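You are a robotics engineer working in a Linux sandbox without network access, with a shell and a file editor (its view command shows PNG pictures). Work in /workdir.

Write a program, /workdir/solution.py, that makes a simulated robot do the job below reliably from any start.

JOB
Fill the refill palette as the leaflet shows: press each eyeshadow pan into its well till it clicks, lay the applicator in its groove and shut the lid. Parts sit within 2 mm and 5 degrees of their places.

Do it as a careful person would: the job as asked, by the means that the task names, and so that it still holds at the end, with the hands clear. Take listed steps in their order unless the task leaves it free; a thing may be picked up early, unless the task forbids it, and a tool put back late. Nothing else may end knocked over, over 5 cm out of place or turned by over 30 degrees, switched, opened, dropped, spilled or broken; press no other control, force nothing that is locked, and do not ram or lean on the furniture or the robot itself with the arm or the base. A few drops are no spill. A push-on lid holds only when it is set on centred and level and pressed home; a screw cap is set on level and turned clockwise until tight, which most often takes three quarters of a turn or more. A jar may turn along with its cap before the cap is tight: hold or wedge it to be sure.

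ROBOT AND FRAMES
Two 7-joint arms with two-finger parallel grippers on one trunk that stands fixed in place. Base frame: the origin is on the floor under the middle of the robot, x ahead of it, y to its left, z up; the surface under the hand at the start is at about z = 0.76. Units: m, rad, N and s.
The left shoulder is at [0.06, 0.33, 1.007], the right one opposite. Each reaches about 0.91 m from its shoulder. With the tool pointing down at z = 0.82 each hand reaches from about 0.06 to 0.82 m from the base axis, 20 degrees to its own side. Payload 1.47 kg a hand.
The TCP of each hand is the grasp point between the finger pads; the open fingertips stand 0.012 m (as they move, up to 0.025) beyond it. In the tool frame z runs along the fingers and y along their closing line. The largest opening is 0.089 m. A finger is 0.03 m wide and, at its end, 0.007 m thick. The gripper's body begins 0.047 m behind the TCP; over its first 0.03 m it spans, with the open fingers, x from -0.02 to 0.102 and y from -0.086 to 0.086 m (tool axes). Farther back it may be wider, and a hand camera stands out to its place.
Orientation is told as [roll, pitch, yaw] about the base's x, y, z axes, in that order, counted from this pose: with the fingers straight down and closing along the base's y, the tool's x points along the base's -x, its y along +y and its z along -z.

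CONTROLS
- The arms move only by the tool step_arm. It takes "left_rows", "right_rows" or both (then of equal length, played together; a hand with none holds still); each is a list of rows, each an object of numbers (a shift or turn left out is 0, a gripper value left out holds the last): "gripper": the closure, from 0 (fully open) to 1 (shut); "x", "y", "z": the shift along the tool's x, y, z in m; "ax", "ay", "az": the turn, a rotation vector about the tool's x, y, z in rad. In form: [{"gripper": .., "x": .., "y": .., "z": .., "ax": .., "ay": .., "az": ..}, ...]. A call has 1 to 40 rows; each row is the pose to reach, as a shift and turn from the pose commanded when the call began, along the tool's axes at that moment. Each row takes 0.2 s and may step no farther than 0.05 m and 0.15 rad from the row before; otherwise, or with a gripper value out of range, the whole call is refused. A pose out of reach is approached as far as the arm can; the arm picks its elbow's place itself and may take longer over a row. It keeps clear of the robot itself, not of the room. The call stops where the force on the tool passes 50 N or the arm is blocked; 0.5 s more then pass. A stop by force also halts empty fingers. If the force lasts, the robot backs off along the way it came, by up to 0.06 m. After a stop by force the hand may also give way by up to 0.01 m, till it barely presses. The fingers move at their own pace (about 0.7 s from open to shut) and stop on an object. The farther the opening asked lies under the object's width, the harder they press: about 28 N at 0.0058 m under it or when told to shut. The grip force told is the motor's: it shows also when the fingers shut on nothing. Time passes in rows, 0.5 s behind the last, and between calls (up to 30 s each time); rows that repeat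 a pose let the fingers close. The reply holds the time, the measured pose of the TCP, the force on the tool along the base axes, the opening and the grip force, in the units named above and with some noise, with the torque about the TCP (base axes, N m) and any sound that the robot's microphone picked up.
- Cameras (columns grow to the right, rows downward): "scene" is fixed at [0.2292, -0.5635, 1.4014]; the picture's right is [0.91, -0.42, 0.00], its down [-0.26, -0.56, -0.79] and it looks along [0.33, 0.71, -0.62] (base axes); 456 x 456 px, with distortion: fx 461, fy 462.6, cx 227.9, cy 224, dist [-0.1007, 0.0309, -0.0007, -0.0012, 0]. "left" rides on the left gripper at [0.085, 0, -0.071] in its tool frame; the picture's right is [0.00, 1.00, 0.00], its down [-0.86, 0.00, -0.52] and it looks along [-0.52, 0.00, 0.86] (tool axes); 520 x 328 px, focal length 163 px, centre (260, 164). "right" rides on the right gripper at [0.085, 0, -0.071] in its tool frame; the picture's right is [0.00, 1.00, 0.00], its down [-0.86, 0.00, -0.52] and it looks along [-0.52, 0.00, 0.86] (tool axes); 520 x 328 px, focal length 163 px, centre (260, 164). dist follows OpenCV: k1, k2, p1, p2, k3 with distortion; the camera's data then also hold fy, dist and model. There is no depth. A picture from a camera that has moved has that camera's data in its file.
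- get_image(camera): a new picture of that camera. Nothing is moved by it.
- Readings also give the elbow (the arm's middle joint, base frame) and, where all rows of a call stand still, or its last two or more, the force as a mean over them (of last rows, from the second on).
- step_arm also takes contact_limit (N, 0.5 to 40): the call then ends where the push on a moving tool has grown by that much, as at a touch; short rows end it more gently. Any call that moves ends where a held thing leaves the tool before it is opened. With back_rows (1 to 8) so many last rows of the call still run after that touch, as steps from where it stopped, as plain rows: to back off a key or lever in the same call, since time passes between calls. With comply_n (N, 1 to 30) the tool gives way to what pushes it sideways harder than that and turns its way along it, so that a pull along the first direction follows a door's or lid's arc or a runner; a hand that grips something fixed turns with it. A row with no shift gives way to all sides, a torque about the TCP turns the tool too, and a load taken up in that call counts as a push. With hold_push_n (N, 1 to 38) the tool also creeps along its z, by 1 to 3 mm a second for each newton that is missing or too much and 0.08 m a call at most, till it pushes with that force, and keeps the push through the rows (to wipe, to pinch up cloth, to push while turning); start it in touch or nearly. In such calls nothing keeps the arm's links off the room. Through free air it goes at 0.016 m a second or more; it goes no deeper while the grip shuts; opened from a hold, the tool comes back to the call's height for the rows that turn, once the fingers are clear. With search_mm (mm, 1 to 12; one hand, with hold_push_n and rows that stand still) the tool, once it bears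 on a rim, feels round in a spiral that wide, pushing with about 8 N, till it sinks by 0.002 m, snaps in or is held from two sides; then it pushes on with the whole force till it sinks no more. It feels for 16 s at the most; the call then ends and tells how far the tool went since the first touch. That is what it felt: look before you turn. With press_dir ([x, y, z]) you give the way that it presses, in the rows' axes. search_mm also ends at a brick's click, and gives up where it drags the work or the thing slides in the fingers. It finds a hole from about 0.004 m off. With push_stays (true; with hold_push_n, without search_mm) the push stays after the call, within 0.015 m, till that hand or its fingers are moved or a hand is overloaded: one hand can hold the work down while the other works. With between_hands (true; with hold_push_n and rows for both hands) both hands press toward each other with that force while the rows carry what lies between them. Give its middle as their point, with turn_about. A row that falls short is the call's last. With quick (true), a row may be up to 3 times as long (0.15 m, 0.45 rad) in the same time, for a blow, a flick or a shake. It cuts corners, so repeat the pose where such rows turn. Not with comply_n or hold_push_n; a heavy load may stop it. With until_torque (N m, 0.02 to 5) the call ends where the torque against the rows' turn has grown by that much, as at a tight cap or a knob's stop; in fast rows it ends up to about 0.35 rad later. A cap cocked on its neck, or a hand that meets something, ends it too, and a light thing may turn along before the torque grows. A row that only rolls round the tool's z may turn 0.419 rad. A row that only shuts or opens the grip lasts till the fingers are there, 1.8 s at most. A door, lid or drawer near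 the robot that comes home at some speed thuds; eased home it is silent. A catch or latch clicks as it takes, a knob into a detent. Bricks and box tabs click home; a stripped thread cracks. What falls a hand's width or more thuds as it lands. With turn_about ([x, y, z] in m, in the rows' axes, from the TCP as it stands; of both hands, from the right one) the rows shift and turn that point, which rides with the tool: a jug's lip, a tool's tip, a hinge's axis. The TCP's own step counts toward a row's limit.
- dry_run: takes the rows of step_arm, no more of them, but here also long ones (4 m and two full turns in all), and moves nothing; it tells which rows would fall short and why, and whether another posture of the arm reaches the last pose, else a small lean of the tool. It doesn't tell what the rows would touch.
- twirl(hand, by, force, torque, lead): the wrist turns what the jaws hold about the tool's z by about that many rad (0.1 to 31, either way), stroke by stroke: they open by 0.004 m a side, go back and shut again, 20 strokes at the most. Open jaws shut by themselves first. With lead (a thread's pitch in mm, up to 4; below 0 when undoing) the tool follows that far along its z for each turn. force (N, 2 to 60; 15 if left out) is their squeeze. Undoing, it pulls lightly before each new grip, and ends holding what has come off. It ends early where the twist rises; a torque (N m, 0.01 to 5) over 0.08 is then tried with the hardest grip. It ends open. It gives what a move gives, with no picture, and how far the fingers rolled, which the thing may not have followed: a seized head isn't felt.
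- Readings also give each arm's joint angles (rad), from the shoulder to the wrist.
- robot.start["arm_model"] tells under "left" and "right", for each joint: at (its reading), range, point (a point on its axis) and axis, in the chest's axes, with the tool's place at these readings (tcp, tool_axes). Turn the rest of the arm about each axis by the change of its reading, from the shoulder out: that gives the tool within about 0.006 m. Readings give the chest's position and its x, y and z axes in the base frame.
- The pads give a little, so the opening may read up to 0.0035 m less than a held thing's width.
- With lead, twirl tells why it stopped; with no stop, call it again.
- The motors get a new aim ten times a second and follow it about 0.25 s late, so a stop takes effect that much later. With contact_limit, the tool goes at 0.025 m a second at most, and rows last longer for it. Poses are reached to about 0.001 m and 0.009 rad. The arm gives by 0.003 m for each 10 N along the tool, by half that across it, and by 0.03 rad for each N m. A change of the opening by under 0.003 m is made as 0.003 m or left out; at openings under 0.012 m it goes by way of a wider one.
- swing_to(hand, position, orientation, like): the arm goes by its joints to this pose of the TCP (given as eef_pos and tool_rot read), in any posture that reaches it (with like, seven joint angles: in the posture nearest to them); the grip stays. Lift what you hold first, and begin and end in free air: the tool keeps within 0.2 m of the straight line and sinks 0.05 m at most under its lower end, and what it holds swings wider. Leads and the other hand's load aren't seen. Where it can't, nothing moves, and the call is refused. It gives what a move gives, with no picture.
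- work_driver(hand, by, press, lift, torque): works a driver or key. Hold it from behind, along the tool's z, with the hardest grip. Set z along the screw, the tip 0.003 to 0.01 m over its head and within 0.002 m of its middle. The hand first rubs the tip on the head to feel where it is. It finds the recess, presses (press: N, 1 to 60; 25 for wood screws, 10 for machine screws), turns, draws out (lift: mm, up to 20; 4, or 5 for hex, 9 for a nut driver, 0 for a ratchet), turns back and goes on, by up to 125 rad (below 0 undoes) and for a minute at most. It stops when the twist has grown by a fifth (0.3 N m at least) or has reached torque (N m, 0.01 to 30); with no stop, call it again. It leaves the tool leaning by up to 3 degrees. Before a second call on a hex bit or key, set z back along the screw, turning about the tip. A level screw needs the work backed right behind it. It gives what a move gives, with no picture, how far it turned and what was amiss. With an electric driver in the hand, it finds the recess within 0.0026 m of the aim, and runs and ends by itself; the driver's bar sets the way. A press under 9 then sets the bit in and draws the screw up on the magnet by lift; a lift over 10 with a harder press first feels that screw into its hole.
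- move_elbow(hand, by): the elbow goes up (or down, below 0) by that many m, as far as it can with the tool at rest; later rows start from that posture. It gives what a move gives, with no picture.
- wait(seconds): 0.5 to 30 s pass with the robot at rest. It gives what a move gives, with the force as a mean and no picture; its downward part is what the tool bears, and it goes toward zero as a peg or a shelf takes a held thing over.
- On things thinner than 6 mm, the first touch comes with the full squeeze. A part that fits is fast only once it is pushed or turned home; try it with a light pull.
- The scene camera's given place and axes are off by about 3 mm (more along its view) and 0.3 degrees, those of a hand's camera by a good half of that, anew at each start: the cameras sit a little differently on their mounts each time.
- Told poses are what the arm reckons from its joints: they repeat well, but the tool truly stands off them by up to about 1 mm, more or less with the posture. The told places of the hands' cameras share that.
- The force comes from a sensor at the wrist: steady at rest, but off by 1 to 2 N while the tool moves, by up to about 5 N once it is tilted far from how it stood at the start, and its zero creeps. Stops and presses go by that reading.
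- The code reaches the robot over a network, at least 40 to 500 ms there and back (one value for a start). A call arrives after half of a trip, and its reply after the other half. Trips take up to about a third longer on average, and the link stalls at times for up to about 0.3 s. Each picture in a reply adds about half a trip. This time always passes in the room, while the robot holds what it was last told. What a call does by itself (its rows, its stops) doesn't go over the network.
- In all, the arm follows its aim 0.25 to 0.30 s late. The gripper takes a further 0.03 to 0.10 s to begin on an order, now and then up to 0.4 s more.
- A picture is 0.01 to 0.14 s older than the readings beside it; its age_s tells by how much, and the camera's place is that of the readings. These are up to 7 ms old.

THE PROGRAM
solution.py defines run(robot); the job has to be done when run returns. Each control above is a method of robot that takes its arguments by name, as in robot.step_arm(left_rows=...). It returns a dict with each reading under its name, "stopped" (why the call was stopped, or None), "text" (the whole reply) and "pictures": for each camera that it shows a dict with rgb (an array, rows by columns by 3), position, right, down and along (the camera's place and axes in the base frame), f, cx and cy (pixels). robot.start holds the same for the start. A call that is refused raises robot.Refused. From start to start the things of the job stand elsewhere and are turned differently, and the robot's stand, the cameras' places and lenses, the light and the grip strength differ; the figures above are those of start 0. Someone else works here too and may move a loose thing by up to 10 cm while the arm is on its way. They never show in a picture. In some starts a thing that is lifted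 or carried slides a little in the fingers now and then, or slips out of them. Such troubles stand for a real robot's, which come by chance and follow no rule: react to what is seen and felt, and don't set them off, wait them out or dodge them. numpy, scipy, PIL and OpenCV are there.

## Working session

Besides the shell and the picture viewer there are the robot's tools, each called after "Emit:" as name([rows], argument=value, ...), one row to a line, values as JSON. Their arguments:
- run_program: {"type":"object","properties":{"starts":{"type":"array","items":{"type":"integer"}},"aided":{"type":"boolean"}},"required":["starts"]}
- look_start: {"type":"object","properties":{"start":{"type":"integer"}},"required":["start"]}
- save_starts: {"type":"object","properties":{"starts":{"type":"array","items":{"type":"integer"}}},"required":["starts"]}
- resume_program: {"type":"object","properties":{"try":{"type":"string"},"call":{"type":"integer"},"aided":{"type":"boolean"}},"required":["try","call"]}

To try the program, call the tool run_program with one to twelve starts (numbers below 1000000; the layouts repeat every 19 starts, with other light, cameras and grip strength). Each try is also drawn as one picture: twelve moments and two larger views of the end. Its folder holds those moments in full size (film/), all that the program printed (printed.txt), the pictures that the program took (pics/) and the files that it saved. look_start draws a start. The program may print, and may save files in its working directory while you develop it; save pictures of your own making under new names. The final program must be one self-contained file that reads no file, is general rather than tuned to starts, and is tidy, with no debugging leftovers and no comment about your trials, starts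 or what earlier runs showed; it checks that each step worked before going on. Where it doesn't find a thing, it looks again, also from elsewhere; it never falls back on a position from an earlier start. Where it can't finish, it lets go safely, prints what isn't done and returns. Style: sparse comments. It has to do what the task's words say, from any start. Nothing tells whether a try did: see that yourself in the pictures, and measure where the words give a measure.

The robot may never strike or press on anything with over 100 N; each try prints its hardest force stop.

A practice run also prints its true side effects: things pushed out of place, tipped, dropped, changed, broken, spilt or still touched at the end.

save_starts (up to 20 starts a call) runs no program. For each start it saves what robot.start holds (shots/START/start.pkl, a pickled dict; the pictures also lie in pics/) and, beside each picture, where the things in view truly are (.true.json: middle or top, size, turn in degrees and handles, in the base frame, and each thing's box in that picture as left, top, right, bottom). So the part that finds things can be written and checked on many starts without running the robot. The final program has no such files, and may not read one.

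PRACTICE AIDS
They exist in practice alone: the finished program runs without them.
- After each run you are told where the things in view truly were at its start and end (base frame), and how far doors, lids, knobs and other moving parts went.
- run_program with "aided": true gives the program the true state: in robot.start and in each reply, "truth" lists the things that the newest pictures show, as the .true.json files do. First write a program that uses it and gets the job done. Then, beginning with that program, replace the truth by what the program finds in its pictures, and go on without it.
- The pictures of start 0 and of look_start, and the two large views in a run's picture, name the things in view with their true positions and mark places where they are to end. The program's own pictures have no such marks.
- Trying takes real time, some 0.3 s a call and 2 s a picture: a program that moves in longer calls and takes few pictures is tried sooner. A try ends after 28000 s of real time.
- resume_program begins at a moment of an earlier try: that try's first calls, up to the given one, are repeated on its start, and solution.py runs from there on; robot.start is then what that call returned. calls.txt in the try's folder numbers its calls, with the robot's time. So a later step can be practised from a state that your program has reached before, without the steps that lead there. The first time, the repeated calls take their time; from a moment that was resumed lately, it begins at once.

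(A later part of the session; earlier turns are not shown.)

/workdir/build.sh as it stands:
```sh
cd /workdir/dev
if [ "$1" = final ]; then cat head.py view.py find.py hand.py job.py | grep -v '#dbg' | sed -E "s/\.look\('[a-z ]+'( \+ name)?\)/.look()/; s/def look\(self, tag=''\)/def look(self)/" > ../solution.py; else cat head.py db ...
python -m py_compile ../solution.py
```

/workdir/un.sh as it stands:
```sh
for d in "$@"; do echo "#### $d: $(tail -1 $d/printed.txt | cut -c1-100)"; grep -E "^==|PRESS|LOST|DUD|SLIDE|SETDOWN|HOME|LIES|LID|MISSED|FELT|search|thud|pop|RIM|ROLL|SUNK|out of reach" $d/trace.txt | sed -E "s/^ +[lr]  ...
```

Emit:
run_program(starts=[4001,4002,4003,4004,4005,4006,4007,4008,4009,4010,4011,4012])

```text
start 4001: the program ran to its end; ended at 433 s after 196 calls; force stops 0; side effects: none; picture: runs/031_start4001/film.png
truly, at the start (base frame, m): refill palette middle [0.602, -0.021, 0.765], turned -88.0 degrees; eyeshadow applicator middle [0.571, 0.205, 0.775], turned -70.0 degrees; cream eyeshadow pan middle [0.647, -0.23, 0.77], turned -82.0 degrees; yellow eyeshadow pan middle [0.604, 0.249, 0.77], turned -60.0 degrees; orange eyeshadow pan middle [0.596, -0.264, 0.77], turned -89.0 degrees; red eyeshadow pan middle [0.646, 0.291, 0.77], turned -81.0 degrees; pink eyeshadow pan middle [0.652, -0.284, 0.77], turned -75.0 degrees; green eyeshadow pan middle [0.643, -0.175, 0.77], turned -89.0 degrees; teal eyeshadow pan middle [0.665, 0.239, 0.77], turned -74.0 degrees; blue eyeshadow pan middle [0.591, -0.204, 0.77], turned -96.0 degrees; purple eyeshadow pan middle [0.624, 0.192, 0.77], turned -81.0 degrees; brown eyeshadow pan middle [0.684, 0.187, 0.77], turned -67.0 degrees; right refill tray middle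 [0.599, -0.234, 0.765], turned -85.0 degrees; little powder bowl middle [0.61, 0.46, 0.776], turned -90.0 degrees; stopwatch lanyard middle [0.583, -0.389, 0.763]; stopwatch lanyard middle [0.587, -0.393, 0.762]
truly, at the end (base frame, m): refill palette middle [0.6, -0.01, 0.765], turned -89.0 degrees; eyeshadow applicator middle [0.558, -0.011, 0.77], turned -89.0 degrees; cream eyeshadow pan middle [0.631, 0.065, 0.773], turned 2.0 degrees; yellow eyeshadow pan middle [0.632, 0.028, 0.773], turned -89.0 degrees; orange eyeshadow pan middle [0.632, -0.009, 0.773], turned 2.0 degrees; red eyeshadow pan middle [0.633, -0.046, 0.773], turned -89.0 degrees; pink eyeshadow pan middle [0.634, -0.083, 0.773], turned 1.0 degrees; green eyeshadow pan middle [0.591, 0.064, 0.773], turned -179.0 degrees; teal eyeshadow pan middle [0.592, 0.027, 0.773], turned -89.0 degrees; blue eyeshadow pan middle [0.592, -0.01, 0.773], turned -89.0 degrees; purple eyeshadow pan middle [0.593, -0.047, 0.773], turned -89.0 degrees; brown eyeshadow pan middle [0.594, -0.084, 0.773], turned -89.0 degrees; stopwatch lanyard middle [0.583, -0.389, 0.763]; whistle middle [0.589, -0.416, 0.769], turned -100.0 degrees; stopwatch lanyard middle [0.587, -0.393, 0.762]; little powder bowl middle [0.61, 0.46, 0.776], turned -90.0 degrees
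truly, parts that move: refill palette lid turns from 0 (shut) to 105 (open) degrees: 105 at the start, -0 to 105 on the way, -0 at the end
All pans and the applicator are in, and the lid is shut.

start 4002: the program ran to its end; ended at 471 s after 223 calls; force stops 0; side effects: none; picture: runs/031_start4002/film.png
truly, at the start (base frame, m): refill palette middle [0.638, -0.014, 0.765], turned -102.0 degrees; eyeshadow applicator middle [0.61, 0.204, 0.775], turned -80.0 degrees; cream eyeshadow pan middle [0.717, -0.232, 0.77], turned -87.0 degrees; yellow eyeshadow pan middle [0.65, 0.242, 0.77], turned -69.0 degrees; orange eyeshadow pan middle [0.663, -0.261, 0.77], turned -94.0 degrees; red eyeshadow pan middle [0.698, 0.276, 0.77], turned -90.0 degrees; pink eyeshadow pan middle [0.717, -0.287, 0.77], turned -80.0 degrees; green eyeshadow pan middle [0.718, -0.177, 0.77], turned -94.0 degrees; teal eyeshadow pan middle [0.708, 0.222, 0.77], turned -83.0 degrees; blue eyeshadow pan middle [0.664, -0.201, 0.77], turned -101.0 degrees; purple eyeshadow pan middle [0.66, 0.183, 0.77], turned -90.0 degrees; brown eyeshadow pan middle [0.718, 0.168, 0.77], turned -76.0 degrees; little powder bowl middle [0.66, 0.46, 0.776], turned -90.0 degrees; stopwatch lanyard middle [0.633, -0.389, 0.763]; stopwatch lanyard middle [0.637, -0.393, 0.762]; right refill tray middle [0.669, -0.231, 0.765], turned -91.0 degrees
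truly, at the end (base frame, m): refill palette middle [0.549, 0.001, 0.765], turned -99.0 degrees; eyeshadow applicator middle [0.507, 0.008, 0.77], turned 82.0 degrees; cream eyeshadow pan middle [0.592, 0.07, 0.773], turned -99.0 degrees; yellow eyeshadow pan middle [0.586, 0.033, 0.773], turned -98.0 degrees; orange eyeshadow pan middle [0.581, -0.003, 0.773], turned -9.0 degrees; red eyeshadow pan middle [0.575, -0.04, 0.773], turned 171.0 degrees; pink eyeshadow pan middle [0.57, -0.076, 0.773], turned -9.0 degrees; green eyeshadow pan middle [0.552, 0.076, 0.773], turned -99.0 degrees; teal eyeshadow pan middle [0.547, 0.039, 0.773], turned -99.0 degrees; blue eyeshadow pan middle [0.541, 0.003, 0.773], turned -99.0 degrees; purple eyeshadow pan middle [0.536, -0.034, 0.773], turned -99.0 degrees; brown eyeshadow pan middle [0.53, -0.071, 0.773], turned -99.0 degrees; stopwatch lanyard middle [0.624, -0.46, 0.762]; stopwatch lanyard middle [0.628, -0.452, 0.763]; stopwatch lanyard middle [0.633, -0.389, 0.763]; whistle middle [0.639, -0.416, 0.769], turned -100.0 degrees
truly, parts that move: refill palette lid turns from 0 (shut) to 105 (open) degrees: 105 at the start, -0 to 105 on the way, -0 at the end
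All pans and the applicator are in, and the lid is shut.

start 4003: the program ran to its end; ended at 384 s after 186 calls; force stops 0; side effects: none; picture: runs/031_start4003/film.png
truly, at the start (base frame, m): refill palette middle [0.517, -0.01, 0.765], turned -102.0 degrees; eyeshadow applicator middle [0.527, 0.222, 0.775], turned -83.0 degrees; cream eyeshadow pan middle [0.609, -0.249, 0.77], turned -91.0 degrees; yellow eyeshadow pan middle [0.569, 0.258, 0.77], turned -72.0 degrees; orange eyeshadow pan middle [0.553, -0.275, 0.77], turned -98.0 degrees; red eyeshadow pan middle [0.62, 0.289, 0.77], turned -93.0 degrees; pink eyeshadow pan middle [0.605, -0.304, 0.77], turned -84.0 degrees; green eyeshadow pan middle [0.613, -0.194, 0.77], turned -98.0 degrees; teal eyeshadow pan middle [0.626, 0.235, 0.77], turned -86.0 degrees; blue eyeshadow pan middle [0.558, -0.215, 0.77], turned -105.0 degrees; purple eyeshadow pan middle [0.577, 0.198, 0.77], turned -93.0 degrees; brown eyeshadow pan middle [0.633, 0.18, 0.77], turned -79.0 degrees; refill palette lid middle [0.596, -0.026, 0.823], turned to 105.0 degrees (shut 0.0, open 105.0); right refill tray middle [0.561, -0.245, 0.765], turned -94.0 degrees; stopwatch lanyard middle [0.533, -0.389, 0.763]; whistle middle [0.539, -0.416, 0.769], turned -100.0 degrees
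truly, at the end (base frame, m): refill palette middle [0.516, -0.001, 0.765], turned -103.0 degrees; eyeshadow applicator middle [0.476, 0.008, 0.77], turned -102.0 degrees; cream eyeshadow pan middle [0.563, 0.064, 0.773], turned -103.0 degrees; yellow eyeshadow pan middle [0.555, 0.028, 0.773], turned -103.0 degrees; orange eyeshadow pan middle [0.547, -0.008, 0.773], turned -103.0 degrees; red eyeshadow pan middle [0.539, -0.044, 0.773], turned 167.0 degrees; pink eyeshadow pan middle [0.531, -0.08, 0.773], turned -13.0 degrees; green eyeshadow pan middle [0.524, 0.073, 0.773], turned 167.0 degrees; teal eyeshadow pan middle [0.516, 0.037, 0.773], turned -103.0 degrees; blue eyeshadow pan middle [0.508, 0.001, 0.773], turned -103.0 degrees; purple eyeshadow pan middle [0.5, -0.036, 0.773], turned -103.0 degrees; brown eyeshadow pan middle [0.492, -0.072, 0.773], turned -103.0 degrees; stopwatch lanyard middle [0.524, -0.46, 0.762]; stopwatch lanyard middle [0.528, -0.452, 0.763]; whistle middle [0.539, -0.416, 0.769], turned -100.0 degrees; stopwatch lanyard middle [0.533, -0.389, 0.763]
truly, parts that move: refill palette lid turns from 0 (shut) to 105 (open) degrees: 105 at the start, -0 to 105 on the way, -0 at the end
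All pans and the applicator are in, and the lid is shut.

start 4004: the program ran to its end; ended at 428 s after 209 calls; force stops 0; side effects: none; picture: runs/031_start4004/film.png
truly, at the start (base frame, m): refill palette middle [0.638, -0.062, 0.765], turned -81.0 degrees; eyeshadow applicator middle [0.588, 0.175, 0.775], turned -84.0 degrees; cream eyeshadow pan middle [0.671, -0.3, 0.77], turned -91.0 degrees; yellow eyeshadow pan middle [0.631, 0.21, 0.77], turned -74.0 degrees; orange eyeshadow pan middle [0.615, -0.326, 0.77], turned -98.0 degrees; red eyeshadow pan middle [0.682, 0.24, 0.77], turned -95.0 degrees; pink eyeshadow pan middle [0.667, -0.355, 0.77], turned -84.0 degrees; green eyeshadow pan middle [0.675, -0.245, 0.77], turned -98.0 degrees; teal eyeshadow pan middle [0.688, 0.186, 0.77], turned -88.0 degrees; blue eyeshadow pan middle [0.619, -0.266, 0.77], turned -105.0 degrees; purple eyeshadow pan middle [0.637, 0.15, 0.77], turned -95.0 degrees; brown eyeshadow pan middle [0.693, 0.131, 0.77], turned -81.0 degrees; right refill tray middle [0.623, -0.296, 0.765], turned -94.0 degrees; stopwatch lanyard middle [0.583, -0.439, 0.763]; stopwatch lanyard middle [0.587, -0.443, 0.762]; knotted lanyard hank middle [0.618, -0.432, 0.767], turned -98.0 degrees
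truly, at the end (base frame, m): refill palette middle [0.608, -0.052, 0.765], turned -82.0 degrees; eyeshadow applicator middle [0.566, -0.058, 0.77], turned -82.0 degrees; cream eyeshadow pan middle [0.629, 0.026, 0.773], turned 8.0 degrees; yellow eyeshadow pan middle [0.634, -0.011, 0.773], turned -82.0 degrees; orange eyeshadow pan middle [0.64, -0.047, 0.773], turned -82.0 degrees; red eyeshadow pan middle [0.645, -0.084, 0.773], turned -172.0 degrees; pink eyeshadow pan middle [0.65, -0.121, 0.773], turned 8.0 degrees; green eyeshadow pan middle [0.59, 0.02, 0.773], turned -82.0 degrees; teal eyeshadow pan middle [0.595, -0.016, 0.773], turned -82.0 degrees; blue eyeshadow pan middle [0.6, -0.053, 0.773], turned -82.0 degrees; purple eyeshadow pan middle [0.605, -0.09, 0.773], turned -82.0 degrees; brown eyeshadow pan middle [0.611, -0.126, 0.773], turned -82.0 degrees; stopwatch lanyard middle [0.583, -0.439, 0.763]; stopwatch lanyard middle [0.587, -0.443, 0.762]; whistle middle [0.589, -0.466, 0.769], turned -100.0 degrees; stopwatch lanyard middle [0.574, -0.51, 0.762]
truly, parts that move: refill palette lid turns from 0 (shut) to 105 (open) degrees: 105 at the start, -0 to 105 on the way, -0 at the end
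All pans and the applicator are in, and the lid is shut.

start 4005: the program ran to its end; ended at 379 s after 187 calls; force stops 0; side effects: none; picture: runs/031_start4005/film.png
truly, at the start (base frame, m): refill palette middle [0.55, -0.056, 0.765], turned 45.0 degrees; eyeshadow applicator middle [0.544, 0.206, 0.775], turned -97.0 degrees; cream eyeshadow pan middle [0.597, -0.283, 0.77], turned -82.0 degrees; yellow eyeshadow pan middle [0.593, 0.231, 0.77], turned -86.0 degrees; orange eyeshadow pan middle [0.546, -0.317, 0.77], turned -89.0 degrees; red eyeshadow pan middle [0.65, 0.249, 0.77], turned -107.0 degrees; pink eyeshadow pan middle [0.602, -0.338, 0.77], turned -75.0 degrees; green eyeshadow pan middle [0.593, -0.228, 0.77], turned -89.0 degrees; teal eyeshadow pan middle [0.643, 0.194, 0.77], turned -100.0 degrees; blue eyeshadow pan middle [0.541, -0.257, 0.77], turned -96.0 degrees; purple eyeshadow pan middle [0.586, 0.171, 0.77], turned -107.0 degrees; brown eyeshadow pan middle [0.637, 0.14, 0.77], turned -93.0 degrees; refill palette lid middle [0.493, 0.001, 0.823], turned to 105.0 degrees (shut 0.0, open 105.0); left refill tray middle [0.596, 0.2, 0.765], turned -97.0 degrees; right refill tray middle [0.55, -0.286, 0.765], turned -86.0 degrees; stopwatch lanyard middle [0.533, -0.439, 0.763]
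truly, at the end (base frame, m): refill palette middle [0.54, -0.066, 0.765], turned 44.0 degrees; eyeshadow applicator middle [0.569, -0.095, 0.77], turned 45.0 degrees; cream eyeshadow pan middle [0.465, -0.094, 0.773], turned -46.0 degrees; yellow eyeshadow pan middle [0.491, -0.069, 0.773], turned -136.0 degrees; orange eyeshadow pan middle [0.518, -0.043, 0.773], turned -46.0 degrees; red eyeshadow pan middle [0.544, -0.017, 0.773], turned -136.0 degrees; pink eyeshadow pan middle [0.571, 0.009, 0.773], turned -46.0 degrees; green eyeshadow pan middle [0.493, -0.123, 0.773], turned -46.0 degrees; teal eyeshadow pan middle [0.519, -0.097, 0.773], turned -136.0 degrees; blue eyeshadow pan middle [0.546, -0.071, 0.773], turned -46.0 degrees; purple eyeshadow pan middle [0.572, -0.045, 0.773], turned -136.0 degrees; brown eyeshadow pan middle [0.599, -0.02, 0.773], turned -136.0 degrees; stopwatch lanyard middle [0.533, -0.439, 0.763]; stopwatch lanyard middle [0.537, -0.443, 0.762]; whistle middle [0.539, -0.466, 0.769], turned -100.0 degrees; stopwatch lanyard middle [0.528, -0.502, 0.763]
truly, parts that move: refill palette lid turns from 0 (shut) to 105 (open) degrees: 105 at the start, -0 to 105 on the way, -0 at the end
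All pans and the applicator are in, and the lid is shut.

start 4006: the program ran to its end; ended at 466 s after 191 calls; force stops 0; side effects: none; picture: runs/031_start4006/film.png
truly, at the start (base frame, m): refill palette middle [0.566, -0.022, 0.765], turned -172.0 degrees; eyeshadow applicator middle [0.578, 0.205, 0.775], turned -62.0 degrees; cream eyeshadow pan middle [0.654, -0.232, 0.77], turned -85.0 degrees; yellow eyeshadow pan middle [0.605, 0.253, 0.77], turned -52.0 degrees; orange eyeshadow pan middle [0.6, -0.264, 0.77], turned -92.0 degrees; red eyeshadow pan middle [0.641, 0.301, 0.77], turned -73.0 degrees; pink eyeshadow pan middle [0.655, -0.287, 0.77], turned -78.0 degrees; green eyeshadow pan middle [0.652, -0.177, 0.77], turned -92.0 degrees; teal eyeshadow pan middle [0.667, 0.252, 0.77], turned -66.0 degrees; blue eyeshadow pan middle [0.599, -0.204, 0.77], turned -99.0 degrees; purple eyeshadow pan middle [0.633, 0.2, 0.77], turned -73.0 degrees; brown eyeshadow pan middle [0.692, 0.203, 0.77], turned -59.0 degrees; refill palette lid middle [0.577, -0.101, 0.823], turned to 105.0 degrees (shut 0.0, open 105.0); right refill tray middle [0.606, -0.234, 0.765], turned -89.0 degrees; little powder bowl middle [0.61, 0.46, 0.776], turned -90.0 degrees; stopwatch lanyard middle [0.583, -0.389, 0.763]
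truly, at the end (base frame, m): refill palette middle [0.569, -0.022, 0.765], turned -173.0 degrees; eyeshadow applicator middle [0.563, 0.02, 0.77], turned -173.0 degrees; cream eyeshadow pan middle [0.646, -0.044, 0.773], turned 97.0 degrees; yellow eyeshadow pan middle [0.61, -0.049, 0.773], turned -82.0 degrees; orange eyeshadow pan middle [0.573, -0.054, 0.773], turned -82.0 degrees; red eyeshadow pan middle [0.536, -0.058, 0.773], turned -83.0 degrees; pink eyeshadow pan middle [0.499, -0.063, 0.773], turned -83.0 degrees; green eyeshadow pan middle [0.641, -0.004, 0.773], turned 98.0 degrees; teal eyeshadow pan middle [0.604, -0.009, 0.773], turned -82.0 degrees; blue eyeshadow pan middle [0.568, -0.014, 0.773], turned 97.0 degrees; purple eyeshadow pan middle [0.531, -0.019, 0.773], turned -83.0 degrees; brown eyeshadow pan middle [0.494, -0.023, 0.773], turned -83.0 degrees; stopwatch lanyard middle [0.574, -0.46, 0.762]; stopwatch lanyard middle [0.578, -0.452, 0.763]; stopwatch lanyard middle [0.583, -0.389, 0.763]; whistle middle [0.589, -0.416, 0.769], turned -100.0 degrees
truly, parts that move: refill palette lid turns from 0 (shut) to 105 (open) degrees: 105 at the start, -0 to 105 on the way, -0 at the end
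All pans and the applicator are in, and the lid is shut.

start 4007: the program ran to its end; ended at 438 s after 195 calls; force stops 0; side effects: none; picture: runs/031_start4007/film.png
truly, at the start (base frame, m): refill palette middle [0.55, 0.063, 0.765], turned -158.0 degrees; eyeshadow applicator middle [0.525, 0.264, 0.775], turned -76.0 degrees; cream eyeshadow pan middle [0.606, -0.141, 0.77], turned -89.0 degrees; yellow eyeshadow pan middle [0.563, 0.304, 0.77], turned -65.0 degrees; orange eyeshadow pan middle [0.55, -0.169, 0.77], turned -96.0 degrees; red eyeshadow pan middle [0.609, 0.341, 0.77], turned -86.0 degrees; pink eyeshadow pan middle [0.603, -0.196, 0.77], turned -82.0 degrees; green eyeshadow pan middle [0.608, -0.086, 0.77], turned -96.0 degrees; teal eyeshadow pan middle [0.622, 0.288, 0.77], turned -79.0 degrees; blue eyeshadow pan middle [0.553, -0.109, 0.77], turned -103.0 degrees; purple eyeshadow pan middle [0.577, 0.246, 0.77], turned -86.0 degrees; brown eyeshadow pan middle [0.636, 0.235, 0.77], turned -72.0 degrees; left refill tray middle [0.576, 0.276, 0.765], turned -76.0 degrees; refill palette lid middle [0.58, -0.011, 0.823], turned to 105.0 degrees (shut 0.0, open 105.0); right refill tray middle [0.558, -0.139, 0.765], turned -93.0 degrees; stopwatch lanyard middle [0.533, -0.339, 0.763]
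truly, at the end (base frame, m): refill palette middle [0.552, 0.071, 0.765], turned -158.0 degrees; eyeshadow applicator middle [0.536, 0.11, 0.77], turned -158.0 degrees; cream eyeshadow pan middle [0.632, 0.069, 0.773], turned -158.0 degrees; yellow eyeshadow pan middle [0.598, 0.055, 0.773], turned -68.0 degrees; orange eyeshadow pan middle [0.564, 0.042, 0.773], turned -158.0 degrees; red eyeshadow pan middle [0.529, 0.028, 0.773], turned -68.0 degrees; pink eyeshadow pan middle [0.495, 0.014, 0.773], turned -68.0 degrees; green eyeshadow pan middle [0.618, 0.106, 0.773], turned 112.0 degrees; teal eyeshadow pan middle [0.583, 0.092, 0.773], turned -68.0 degrees; blue eyeshadow pan middle [0.549, 0.079, 0.773], turned 112.0 degrees; purple eyeshadow pan middle [0.514, 0.065, 0.773], turned -68.0 degrees; brown eyeshadow pan middle [0.48, 0.051, 0.773], turned -68.0 degrees; stopwatch lanyard middle [0.524, -0.41, 0.762]; stopwatch lanyard middle [0.529, -0.402, 0.763]; whistle middle [0.539, -0.366, 0.769], turned -100.0 degrees; stopwatch middle [0.572, -0.417, 0.769], turned -94.0 degrees
truly, parts that move: refill palette lid turns from 0 (shut) to 105 (open) degrees: 105 at the start, -0 to 105 on the way, -0 at the end
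All pans and the applicator are in, and the lid is shut.

start 4008: the program ran to its end; ended at 419 s after 193 calls; force stops 0; side effects: none; picture: runs/031_start4008/film.png
truly, at the start (base frame, m): refill palette middle [0.513, 0.053, 0.765], turned -161.0 degrees; eyeshadow applicator middle [0.531, 0.266, 0.775], turned -93.0 degrees; cream eyeshadow pan middle [0.597, -0.182, 0.77], turned -92.0 degrees; yellow eyeshadow pan middle [0.578, 0.293, 0.77], turned -83.0 degrees; orange eyeshadow pan middle [0.541, -0.207, 0.77], turned -99.0 degrees; red eyeshadow pan middle [0.633, 0.315, 0.77], turned -104.0 degrees; pink eyeshadow pan middle [0.592, -0.237, 0.77], turned -85.0 degrees; green eyeshadow pan middle [0.603, -0.128, 0.77], turned -99.0 degrees; teal eyeshadow pan middle [0.63, 0.26, 0.77], turned -97.0 degrees; blue eyeshadow pan middle [0.546, -0.147, 0.77], turned -106.0 degrees; purple eyeshadow pan middle [0.575, 0.233, 0.77], turned -104.0 degrees; brown eyeshadow pan middle [0.627, 0.205, 0.77], turned -90.0 degrees; refill palette lid middle [0.539, -0.023, 0.823], turned to 105.0 degrees (shut 0.0, open 105.0); left refill tray middle [0.582, 0.263, 0.765], turned -93.0 degrees; right refill tray middle [0.549, -0.178, 0.765], turned -96.0 degrees; stopwatch lanyard middle [0.533, -0.339, 0.763]
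truly, at the end (base frame, m): refill palette middle [0.51, 0.062, 0.765], turned -162.0 degrees; eyeshadow applicator middle [0.497, 0.102, 0.77], turned -162.0 degrees; cream eyeshadow pan middle [0.59, 0.055, 0.773], turned -71.0 degrees; yellow eyeshadow pan middle [0.555, 0.043, 0.773], turned -72.0 degrees; orange eyeshadow pan middle [0.52, 0.032, 0.773], turned -72.0 degrees; red eyeshadow pan middle [0.485, 0.02, 0.773], turned -162.0 degrees; pink eyeshadow pan middle [0.45, 0.009, 0.773], turned -72.0 degrees; green eyeshadow pan middle [0.578, 0.093, 0.773], turned -162.0 degrees; teal eyeshadow pan middle [0.543, 0.081, 0.773], turned -71.0 degrees; blue eyeshadow pan middle [0.508, 0.07, 0.773], turned -162.0 degrees; purple eyeshadow pan middle [0.472, 0.058, 0.773], turned -72.0 degrees; brown eyeshadow pan middle [0.437, 0.047, 0.773], turned -72.0 degrees; stopwatch lanyard middle [0.524, -0.41, 0.762]; stopwatch lanyard middle [0.529, -0.402, 0.763]; whistle middle [0.539, -0.365, 0.769], turned -100.0 degrees; stopwatch lanyard middle [0.533, -0.339, 0.763]
truly, parts that move: refill palette lid turns from 0 (shut) to 105 (open) degrees: 105 at the start, -0 to 105 on the way, -0 at the end
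All pans and the applicator are in, and the lid is shut.

start 4009: the program ran to its end; ended at 378 s after 188 calls; force stops 0; side effects: none; picture: runs/031_start4009/film.png
truly, at the start (base frame, m): refill palette middle [0.513, 0.096, 0.765], turned 158.0 degrees; eyeshadow applicator middle [0.535, 0.297, 0.775], turned -72.0 degrees; cream eyeshadow pan middle [0.615, -0.147, 0.77], turned -89.0 degrees; yellow eyeshadow pan middle [0.569, 0.34, 0.77], turned -61.0 degrees; orange eyeshadow pan middle [0.56, -0.175, 0.77], turned -96.0 degrees; red eyeshadow pan middle [0.613, 0.381, 0.77], turned -82.0 degrees; pink eyeshadow pan middle [0.613, -0.202, 0.77], turned -82.0 degrees; green eyeshadow pan middle [0.617, -0.092, 0.77], turned -96.0 degrees; teal eyeshadow pan middle [0.63, 0.328, 0.77], turned -75.0 degrees; blue eyeshadow pan middle [0.562, -0.115, 0.77], turned -103.0 degrees; purple eyeshadow pan middle [0.588, 0.283, 0.77], turned -82.0 degrees; brown eyeshadow pan middle [0.647, 0.276, 0.77], turned -68.0 degrees; refill palette lid middle [0.483, 0.021, 0.823], turned to 105.0 degrees (shut 0.0, open 105.0); left refill tray middle [0.584, 0.313, 0.765], turned -72.0 degrees; right refill tray middle [0.567, -0.145, 0.765], turned -92.0 degrees; stopwatch lanyard middle [0.533, -0.289, 0.763]
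truly, at the end (base frame, m): refill palette middle [0.515, 0.091, 0.765], turned 158.0 degrees; eyeshadow applicator middle [0.532, 0.13, 0.77], turned -22.0 degrees; cream eyeshadow pan middle [0.572, 0.033, 0.773], turned -113.0 degrees; yellow eyeshadow pan middle [0.537, 0.047, 0.773], turned -112.0 degrees; orange eyeshadow pan middle [0.503, 0.061, 0.773], turned -22.0 degrees; red eyeshadow pan middle [0.469, 0.075, 0.773], turned -112.0 degrees; pink eyeshadow pan middle [0.435, 0.089, 0.773], turned -112.0 degrees; green eyeshadow pan middle [0.587, 0.07, 0.773], turned 158.0 degrees; teal eyeshadow pan middle [0.552, 0.084, 0.773], turned -112.0 degrees; blue eyeshadow pan middle [0.518, 0.098, 0.773], turned 68.0 degrees; purple eyeshadow pan middle [0.484, 0.112, 0.773], turned -112.0 degrees; brown eyeshadow pan middle [0.45, 0.126, 0.773], turned -111.0 degrees; stopwatch lanyard middle [0.524, -0.36, 0.762]; stopwatch lanyard middle [0.529, -0.352, 0.763]; whistle middle [0.539, -0.316, 0.769], turned -100.0 degrees; stopwatch middle [0.572, -0.367, 0.769], turned -94.0 degrees
truly, parts that move: refill palette lid turns from 0 (shut) to 105 (open) degrees: 105 at the start, -0 to 105 on the way, -0 at the end
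All pans and the applicator are in, and the lid is shut.

start 4010: the program ran to its end; ended at 503 s after 207 calls; force stops 0; side effects: none; picture: runs/031_start4010/film.png
truly, at the start (base frame, m): refill palette middle [0.558, 0.039, 0.765], turned 103.0 degrees; eyeshadow applicator middle [0.584, 0.262, 0.775], turned -86.0 degrees; cream eyeshadow pan middle [0.648, -0.189, 0.77], turned -86.0 degrees; yellow eyeshadow pan middle [0.627, 0.296, 0.77], turned -75.0 degrees; orange eyeshadow pan middle [0.594, -0.219, 0.77], turned -93.0 degrees; red eyeshadow pan middle [0.679, 0.325, 0.77], turned -96.0 degrees; pink eyeshadow pan middle [0.648, -0.244, 0.77], turned -79.0 degrees; green eyeshadow pan middle [0.648, -0.134, 0.77], turned -93.0 degrees; teal eyeshadow pan middle [0.683, 0.27, 0.77], turned -89.0 degrees; blue eyeshadow pan middle [0.594, -0.159, 0.77], turned -100.0 degrees; purple eyeshadow pan middle [0.632, 0.236, 0.77], turned -96.0 degrees; brown eyeshadow pan middle [0.688, 0.215, 0.77], turned -82.0 degrees; refill palette lid middle [0.48, 0.021, 0.823], turned to 105.0 degrees (shut 0.0, open 105.0); right refill tray middle [0.6, -0.189, 0.765], turned -90.0 degrees; stopwatch lanyard middle [0.583, -0.339, 0.763]; knotted lanyard hank middle [0.618, -0.332, 0.767], turned -98.0 degrees
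truly, at the end (base frame, m): refill palette middle [0.558, 0.033, 0.765], turned 103.0 degrees; eyeshadow applicator middle [0.6, 0.043, 0.77], turned -77.0 degrees; cream eyeshadow pan middle [0.544, -0.046, 0.773], turned 14.0 degrees; yellow eyeshadow pan middle [0.535, -0.01, 0.773], turned -76.0 degrees; orange eyeshadow pan middle [0.527, 0.026, 0.773], turned -77.0 degrees; red eyeshadow pan middle [0.519, 0.062, 0.773], turned -167.0 degrees; pink eyeshadow pan middle [0.51, 0.098, 0.773], turned 14.0 degrees; green eyeshadow pan middle [0.583, -0.037, 0.773], turned -167.0 degrees; teal eyeshadow pan middle [0.574, -0.001, 0.773], turned -77.0 degrees; blue eyeshadow pan middle [0.566, 0.035, 0.773], turned -77.0 degrees; purple eyeshadow pan middle [0.558, 0.071, 0.773], turned -77.0 degrees; brown eyeshadow pan middle [0.549, 0.107, 0.773], turned -77.0 degrees; stopwatch lanyard middle [0.574, -0.41, 0.762]; stopwatch lanyard middle [0.579, -0.402, 0.763]; whistle middle [0.589, -0.366, 0.769], turned -100.0 degrees; stopwatch lanyard middle [0.583, -0.339, 0.763]
truly, parts that move: refill palette lid turns from 0 (shut) to 105 (open) degrees: 105 at the start, -0 to 105 on the way, -0 at the end
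All pans and the applicator are in, and the lid is shut.

start 4011: the program ran to its end; ended at 406 s after 199 calls; force stops 0; side effects: none; picture: runs/031_start4011/film.png
truly, at the start (base frame, m): refill palette middle [0.519, 0.044, 0.765], turned 37.0 degrees; eyeshadow applicator middle [0.521, 0.269, 0.775], turned -95.0 degrees; cream eyeshadow pan middle [0.602, -0.181, 0.77], turned -82.0 degrees; yellow eyeshadow pan middle [0.569, 0.294, 0.77], turned -85.0 degrees; orange eyeshadow pan middle [0.551, -0.216, 0.77], turned -89.0 degrees; red eyeshadow pan middle [0.625, 0.314, 0.77], turned -106.0 degrees; pink eyeshadow pan middle [0.607, -0.236, 0.77], turned -75.0 degrees; green eyeshadow pan middle [0.597, -0.127, 0.77], turned -89.0 degrees; teal eyeshadow pan middle [0.62, 0.259, 0.77], turned -99.0 degrees; blue eyeshadow pan middle [0.546, -0.156, 0.77], turned -96.0 degrees; purple eyeshadow pan middle [0.564, 0.234, 0.77], turned -106.0 degrees; brown eyeshadow pan middle [0.615, 0.205, 0.77], turned -92.0 degrees; refill palette lid middle [0.472, 0.108, 0.823], turned to 105.0 degrees (shut 0.0, open 105.0); left refill tray middle [0.572, 0.264, 0.765], turned -95.0 degrees; right refill tray middle [0.554, -0.186, 0.765], turned -85.0 degrees; stopwatch lanyard middle [0.533, -0.339, 0.763]
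truly, at the end (base frame, m): refill palette middle [0.51, 0.038, 0.765], turned 36.0 degrees; eyeshadow applicator middle [0.534, 0.003, 0.77], turned 36.0 degrees; cream eyeshadow pan middle [0.432, 0.02, 0.773], turned -54.0 degrees; yellow eyeshadow pan middle [0.462, 0.042, 0.773], turned -144.0 degrees; orange eyeshadow pan middle [0.492, 0.064, 0.773], turned -54.0 degrees; red eyeshadow pan middle [0.522, 0.085, 0.773], turned -144.0 degrees; pink eyeshadow pan middle [0.552, 0.107, 0.773], turned -54.0 degrees; green eyeshadow pan middle [0.455, -0.012, 0.773], turned -54.0 degrees; teal eyeshadow pan middle [0.485, 0.01, 0.773], turned -144.0 degrees; blue eyeshadow pan middle [0.515, 0.031, 0.773], turned -54.0 degrees; purple eyeshadow pan middle [0.545, 0.053, 0.773], turned -144.0 degrees; brown eyeshadow pan middle [0.575, 0.075, 0.773], turned -144.0 degrees; stopwatch lanyard middle [0.524, -0.41, 0.762]; stopwatch lanyard middle [0.529, -0.402, 0.763]; whistle middle [0.539, -0.366, 0.769], turned -100.0 degrees; stopwatch lanyard middle [0.533, -0.339, 0.763]
truly, parts that move: refill palette lid turns from 0 (shut) to 105 (open) degrees: 105 at the start, -0 to 105 on the way, -0 at the end
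All pans and the applicator are in, and the lid is shut.

start 4012: the program ran to its end; ended at 830 s after 342 calls; force stops 0; side effects: none; picture: runs/031_start4012/film.png
truly, at the start (base frame, m): refill palette middle [0.63, -0.064, 0.765], turned -89.0 degrees; eyeshadow applicator middle [0.575, 0.185, 0.775], turned -98.0 degrees; cream eyeshadow pan middle [0.659, -0.278, 0.77], turned -88.0 degrees; yellow eyeshadow pan middle [0.625, 0.208, 0.77], turned -88.0 degrees; orange eyeshadow pan middle [0.605, -0.307, 0.77], turned -95.0 degrees; red eyeshadow pan middle [0.682, 0.225, 0.77], turned -109.0 degrees; pink eyeshadow pan middle [0.658, -0.333, 0.77], turned -81.0 degrees; green eyeshadow pan middle [0.66, -0.223, 0.77], turned -95.0 degrees; teal eyeshadow pan middle [0.674, 0.171, 0.77], turned -102.0 degrees; blue eyeshadow pan middle [0.606, -0.247, 0.77], turned -102.0 degrees; purple eyeshadow pan middle [0.616, 0.149, 0.77], turned -109.0 degrees; brown eyeshadow pan middle [0.666, 0.116, 0.77], turned -95.0 degrees; left refill tray middle [0.627, 0.178, 0.765], turned -98.0 degrees; right refill tray middle [0.611, -0.277, 0.765], turned -91.0 degrees; stopwatch lanyard middle [0.583, -0.439, 0.763]; whistle middle [0.589, -0.466, 0.769], turned -100.0 degrees
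truly, at the end (base frame, m): refill palette middle [0.599, -0.058, 0.765], turned -91.0 degrees; eyeshadow applicator middle [0.556, -0.058, 0.77], turned -90.0 degrees; cream eyeshadow pan middle [0.632, 0.015, 0.773], turned -1.0 degrees; yellow eyeshadow pan middle [0.631, -0.022, 0.773], turned -91.0 degrees; orange eyeshadow pan middle [0.631, -0.059, 0.773], turned -91.0 degrees; red eyeshadow pan middle [0.63, -0.096, 0.773], turned 179.0 degrees; pink eyeshadow pan middle [0.63, -0.133, 0.773], turned -91.0 degrees; green eyeshadow pan middle [0.592, 0.016, 0.773], turned 179.0 degrees; teal eyeshadow pan middle [0.591, -0.021, 0.773], turned 89.0 degrees; blue eyeshadow pan middle [0.591, -0.058, 0.773], turned -91.0 degrees; purple eyeshadow pan middle [0.59, -0.095, 0.773], turned 179.0 degrees; brown eyeshadow pan middle [0.59, -0.132, 0.773], turned -1.0 degrees; stopwatch lanyard middle [0.583, -0.439, 0.763]; whistle middle [0.589, -0.466, 0.769], turned -100.0 degrees; stopwatch lanyard middle [0.574, -0.51, 0.762]; stopwatch lanyard middle [0.578, -0.502, 0.763]
truly, parts that move: refill palette lid turns from 0 (shut) to 105 (open) degrees: 105 at the start, -0 to 105 on the way, -0 at the end; stopwatch reset button slides from 0 (shut) to 2 (open) mm: -0 at the start, -0 to -0 on the way, -0 at the end
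All pans and the applicator are in, and the lid is shut.
```

View /workdir/runs/031_start4012/film.png

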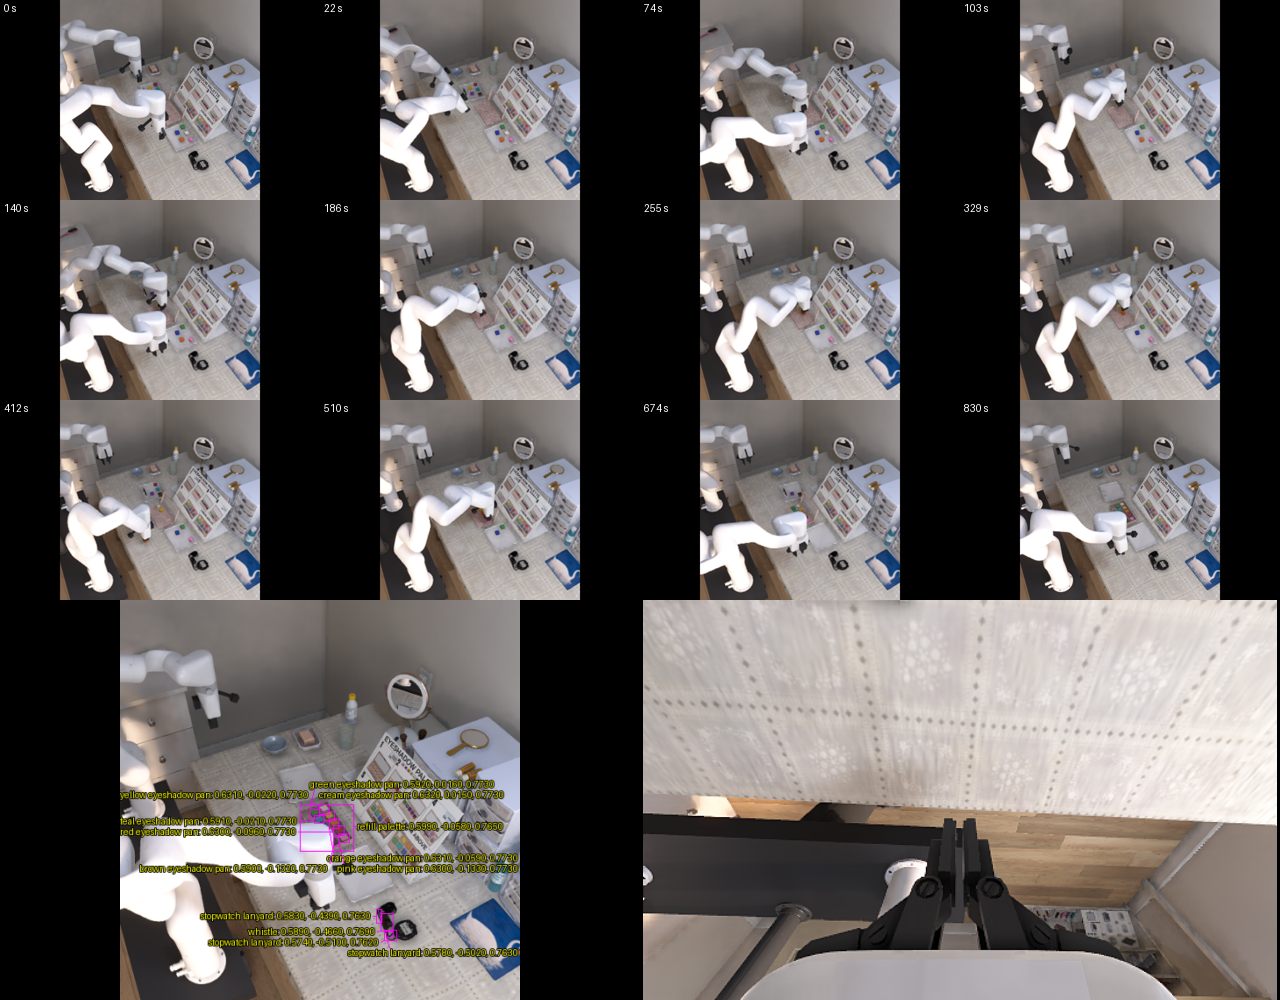

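View /workdir/runs/031_start4002/film.png

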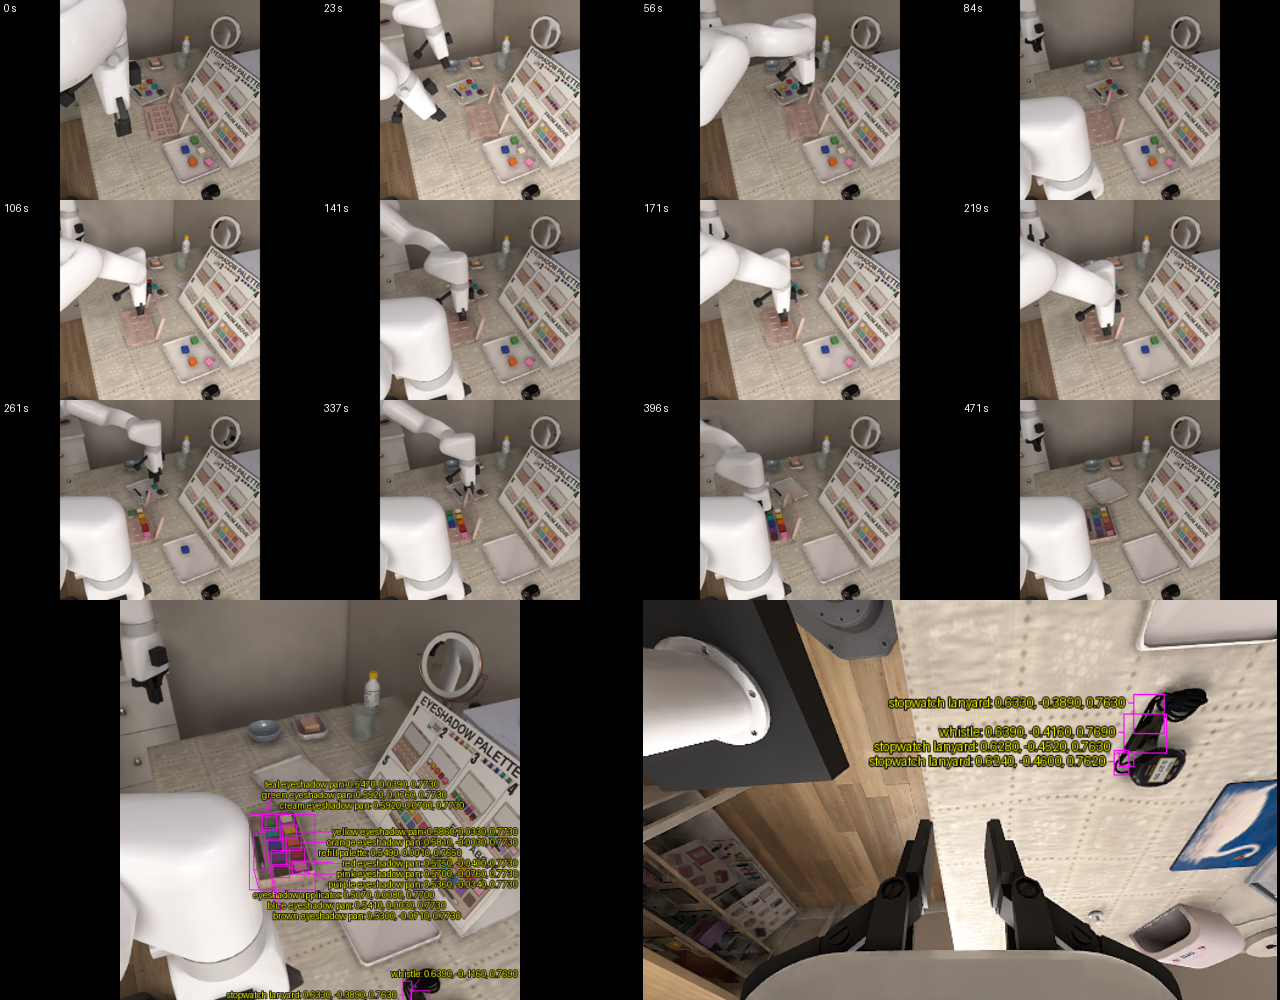

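```bash
cd /workdir && sh build.sh
```

```text
(no output)
```

Emit:
run_program(starts=[4012,4002], aided=true)

```text
start 4012: the program ran to its end; ended at 650 s after 288 calls; force stops 0; side effects: none; picture: runs/032_start4012/film.png
truly, at the start (base frame, m): refill palette middle [0.63, -0.064, 0.765], turned -89.0 degrees; eyeshadow applicator middle [0.575, 0.185, 0.775], turned -98.0 degrees; cream eyeshadow pan middle [0.659, -0.278, 0.77], turned -88.0 degrees; yellow eyeshadow pan middle [0.625, 0.208, 0.77], turned -88.0 degrees; orange eyeshadow pan middle [0.605, -0.307, 0.77], turned -95.0 degrees; red eyeshadow pan middle [0.682, 0.225, 0.77], turned -109.0 degrees; pink eyeshadow pan middle [0.658, -0.333, 0.77], turned -81.0 degrees; green eyeshadow pan middle [0.66, -0.223, 0.77], turned -95.0 degrees; teal eyeshadow pan middle [0.674, 0.171, 0.77], turned -102.0 degrees; blue eyeshadow pan middle [0.606, -0.247, 0.77], turned -102.0 degrees; purple eyeshadow pan middle [0.616, 0.149, 0.77], turned -109.0 degrees; brown eyeshadow pan middle [0.666, 0.116, 0.77], turned -95.0 degrees; left refill tray middle [0.627, 0.178, 0.765], turned -98.0 degrees; right refill tray middle [0.611, -0.277, 0.765], turned -91.0 degrees; stopwatch lanyard middle [0.583, -0.439, 0.763]; whistle middle [0.589, -0.466, 0.769], turned -100.0 degrees
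truly, at the end (base frame, m): refill palette middle [0.601, -0.052, 0.765], turned -92.0 degrees; eyeshadow applicator middle [0.56, -0.05, 0.77], turned -92.0 degrees; cream eyeshadow pan middle [0.636, 0.021, 0.773], turned 88.0 degrees; yellow eyeshadow pan middle [0.635, -0.016, 0.773], turned -92.0 degrees; orange eyeshadow pan middle [0.633, -0.053, 0.773], turned -92.0 degrees; red eyeshadow pan middle [0.632, -0.09, 0.773], turned 178.0 degrees; pink eyeshadow pan middle [0.631, -0.127, 0.773], turned -2.0 degrees; green eyeshadow pan middle [0.596, 0.022, 0.773], turned 178.0 degrees; teal eyeshadow pan middle [0.595, -0.015, 0.773], turned 88.0 degrees; blue eyeshadow pan middle [0.593, -0.052, 0.773], turned -92.0 degrees; purple eyeshadow pan middle [0.592, -0.089, 0.773], turned 178.0 degrees; brown eyeshadow pan middle [0.591, -0.126, 0.773], turned -2.0 degrees; stopwatch lanyard middle [0.583, -0.439, 0.763]; whistle middle [0.589, -0.466, 0.769], turned -100.0 degrees; stopwatch lanyard middle [0.574, -0.51, 0.762]; stopwatch lanyard middle [0.578, -0.502, 0.763]
truly, parts that move: refill palette lid turns from 0 (shut) to 105 (open) degrees: 105 at the start, -0 to 105 on the way, -0 at the end
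All pans and the applicator are in, and the lid is shut.

start 4002: the program ran to its end; ended at 452 s after 226 calls; force stops 0; side effects: none; picture: runs/032_start4002/film.png
truly, at the start (base frame, m): refill palette middle [0.638, -0.014, 0.765], turned -102.0 degrees; eyeshadow applicator middle [0.61, 0.204, 0.775], turned -80.0 degrees; cream eyeshadow pan middle [0.717, -0.232, 0.77], turned -87.0 degrees; yellow eyeshadow pan middle [0.65, 0.242, 0.77], turned -69.0 degrees; orange eyeshadow pan middle [0.663, -0.261, 0.77], turned -94.0 degrees; red eyeshadow pan middle [0.698, 0.276, 0.77], turned -90.0 degrees; pink eyeshadow pan middle [0.717, -0.287, 0.77], turned -80.0 degrees; green eyeshadow pan middle [0.718, -0.177, 0.77], turned -94.0 degrees; teal eyeshadow pan middle [0.708, 0.222, 0.77], turned -83.0 degrees; blue eyeshadow pan middle [0.664, -0.201, 0.77], turned -101.0 degrees; purple eyeshadow pan middle [0.66, 0.183, 0.77], turned -90.0 degrees; brown eyeshadow pan middle [0.718, 0.168, 0.77], turned -76.0 degrees; little powder bowl middle [0.66, 0.46, 0.776], turned -90.0 degrees; stopwatch lanyard middle [0.633, -0.389, 0.763]; stopwatch lanyard middle [0.637, -0.393, 0.762]; right refill tray middle [0.669, -0.231, 0.765], turned -91.0 degrees
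truly, at the end (base frame, m): refill palette middle [0.61, -0.005, 0.765], turned -102.0 degrees; eyeshadow applicator middle [0.569, 0.004, 0.77], turned -103.0 degrees; cream eyeshadow pan middle [0.657, 0.06, 0.773], turned -103.0 degrees; yellow eyeshadow pan middle [0.649, 0.024, 0.773], turned -102.0 degrees; orange eyeshadow pan middle [0.641, -0.012, 0.773], turned 78.0 degrees; red eyeshadow pan middle [0.633, -0.048, 0.773], turned 167.0 degrees; pink eyeshadow pan middle [0.625, -0.084, 0.773], turned -12.0 degrees; green eyeshadow pan middle [0.618, 0.069, 0.773], turned -13.0 degrees; teal eyeshadow pan middle [0.61, 0.033, 0.773], turned -103.0 degrees; blue eyeshadow pan middle [0.602, -0.004, 0.773], turned 168.0 degrees; purple eyeshadow pan middle [0.594, -0.04, 0.773], turned -102.0 degrees; brown eyeshadow pan middle [0.586, -0.076, 0.773], turned -103.0 degrees; stopwatch lanyard middle [0.633, -0.389, 0.763]; whistle middle [0.639, -0.416, 0.769], turned -100.0 degrees; stopwatch lanyard middle [0.637, -0.393, 0.762]; little powder bowl middle [0.66, 0.46, 0.776], turned -90.0 degrees
truly, parts that move: refill palette lid turns from 0 (shut) to 105 (open) degrees: 105 at the start, -0 to 105 on the way, -0 at the end
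All pans and the applicator are in, and the lid is shut.
```

```bash
cd /workdir && sh un.sh runs/032_*; grep -E "TRUTH refill palette" runs/032_start4002/trace.txt | cut -c1-150; cp final_v1.py solution.py
```

```text
#### runs/032_start4002: All pans and the applicator are in, and the lid is shut.
|cr SLIDE [-50. 0.] r0.0 |ye l-0.0 |or r-0.5 |re l-0.1 |pi r0.1 |gr r0.2 |te l-0.7 |bl r0.0 |pu l-0.3 |br l-0.2 SLIDE [25.2 -0.1] |ap LIES 0.3 0.9 SUNK 773.9 |li 0.7823 ['click']
#### runs/032_start4012: All pans and the applicator are in, and the lid is shut.
|cr SLIDE [-60. 0.] <thud> LOST s10 FELT 789.5 SETDOWN 764.7 False False FELT 772.9 RIM 1.28 180 SETDOWN 767.8 True False FELT 772.7 RIM 0.17 0 r-0.3 |ye l0.1 |or @ r-0.5 |re l-0.0 |pi r-0.1 |gr r-0.1 |te l-0.2 |bl r0.1 |pu l0.1 |br l0.3 SLIDE [35.3 0. ] |ap LIES 0.7 0.5 SUNK 774.4 |li 0.7832 ['click']
  TRUTH refill palette [0.638, -0.014, 0.765] -> [0.587, -0.013, 0.765] -102.0 0 
  TRUTH refill palette lid [0.716, -0.03, 0.823] -> [0.666, -0.03, 0.823] None None 105.0
  TRUTH refill palette [0.584, -0.005, 0.765] -> [0.608, -0.005, 0.765] -102.0 0 
  TRUTH refill palette lid [0.662, -0.022, 0.823] -> [0.687, -0.022, 0.823] None None 105.0
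  TRUTH refill palette lid [0.687, -0.022, 0.823] -> [0.614, -0.007, 0.799] None None 18.7
  TRUTH refill palette lid [0.614, -0.007, 0.799] -> [0.609, -0.005, 0.781] None None -0.0
```

```bash
cd /workdir && cat > pics.py <<'E'
import sys,glob,cv2,numpy as np,os
d,a,b=sys.argv[1],float(sys.argv[2]),float(sys.argv[3]); step=int(sys.argv[4]) if len(sys.argv)>4 else 1
T={int(l.split()[0]):float(l.split()[1]) for l in open(d+'/calls.txt') if l[0].isdigit()}
ims=[]
for f in sorted(glob.glob(d+'/pics/*.png')):
    n=int(os.path.basename(f).split('_')[0])
    if n in T and a<=T[n]<=b:
        im=cv2.imread(f)[30:280,130:390].copy(); cv2.putText(im,f'{n} {T[n]:.0f}s '+f.split('_')[-1][0],(3,14),0,.5,(0,255,255),1); ims.append(im)
ims=ims[::step]; print(len(ims))
while len(ims)%6: ims.append(ims[0]*0)
cv2.imwrite('v/a.png',np.vstack([np.hstack(ims[i:i+6]) for i in range(0,len(ims),6)]))
E
python pics.py runs/031_start4012 175 530
```

```text
23
```

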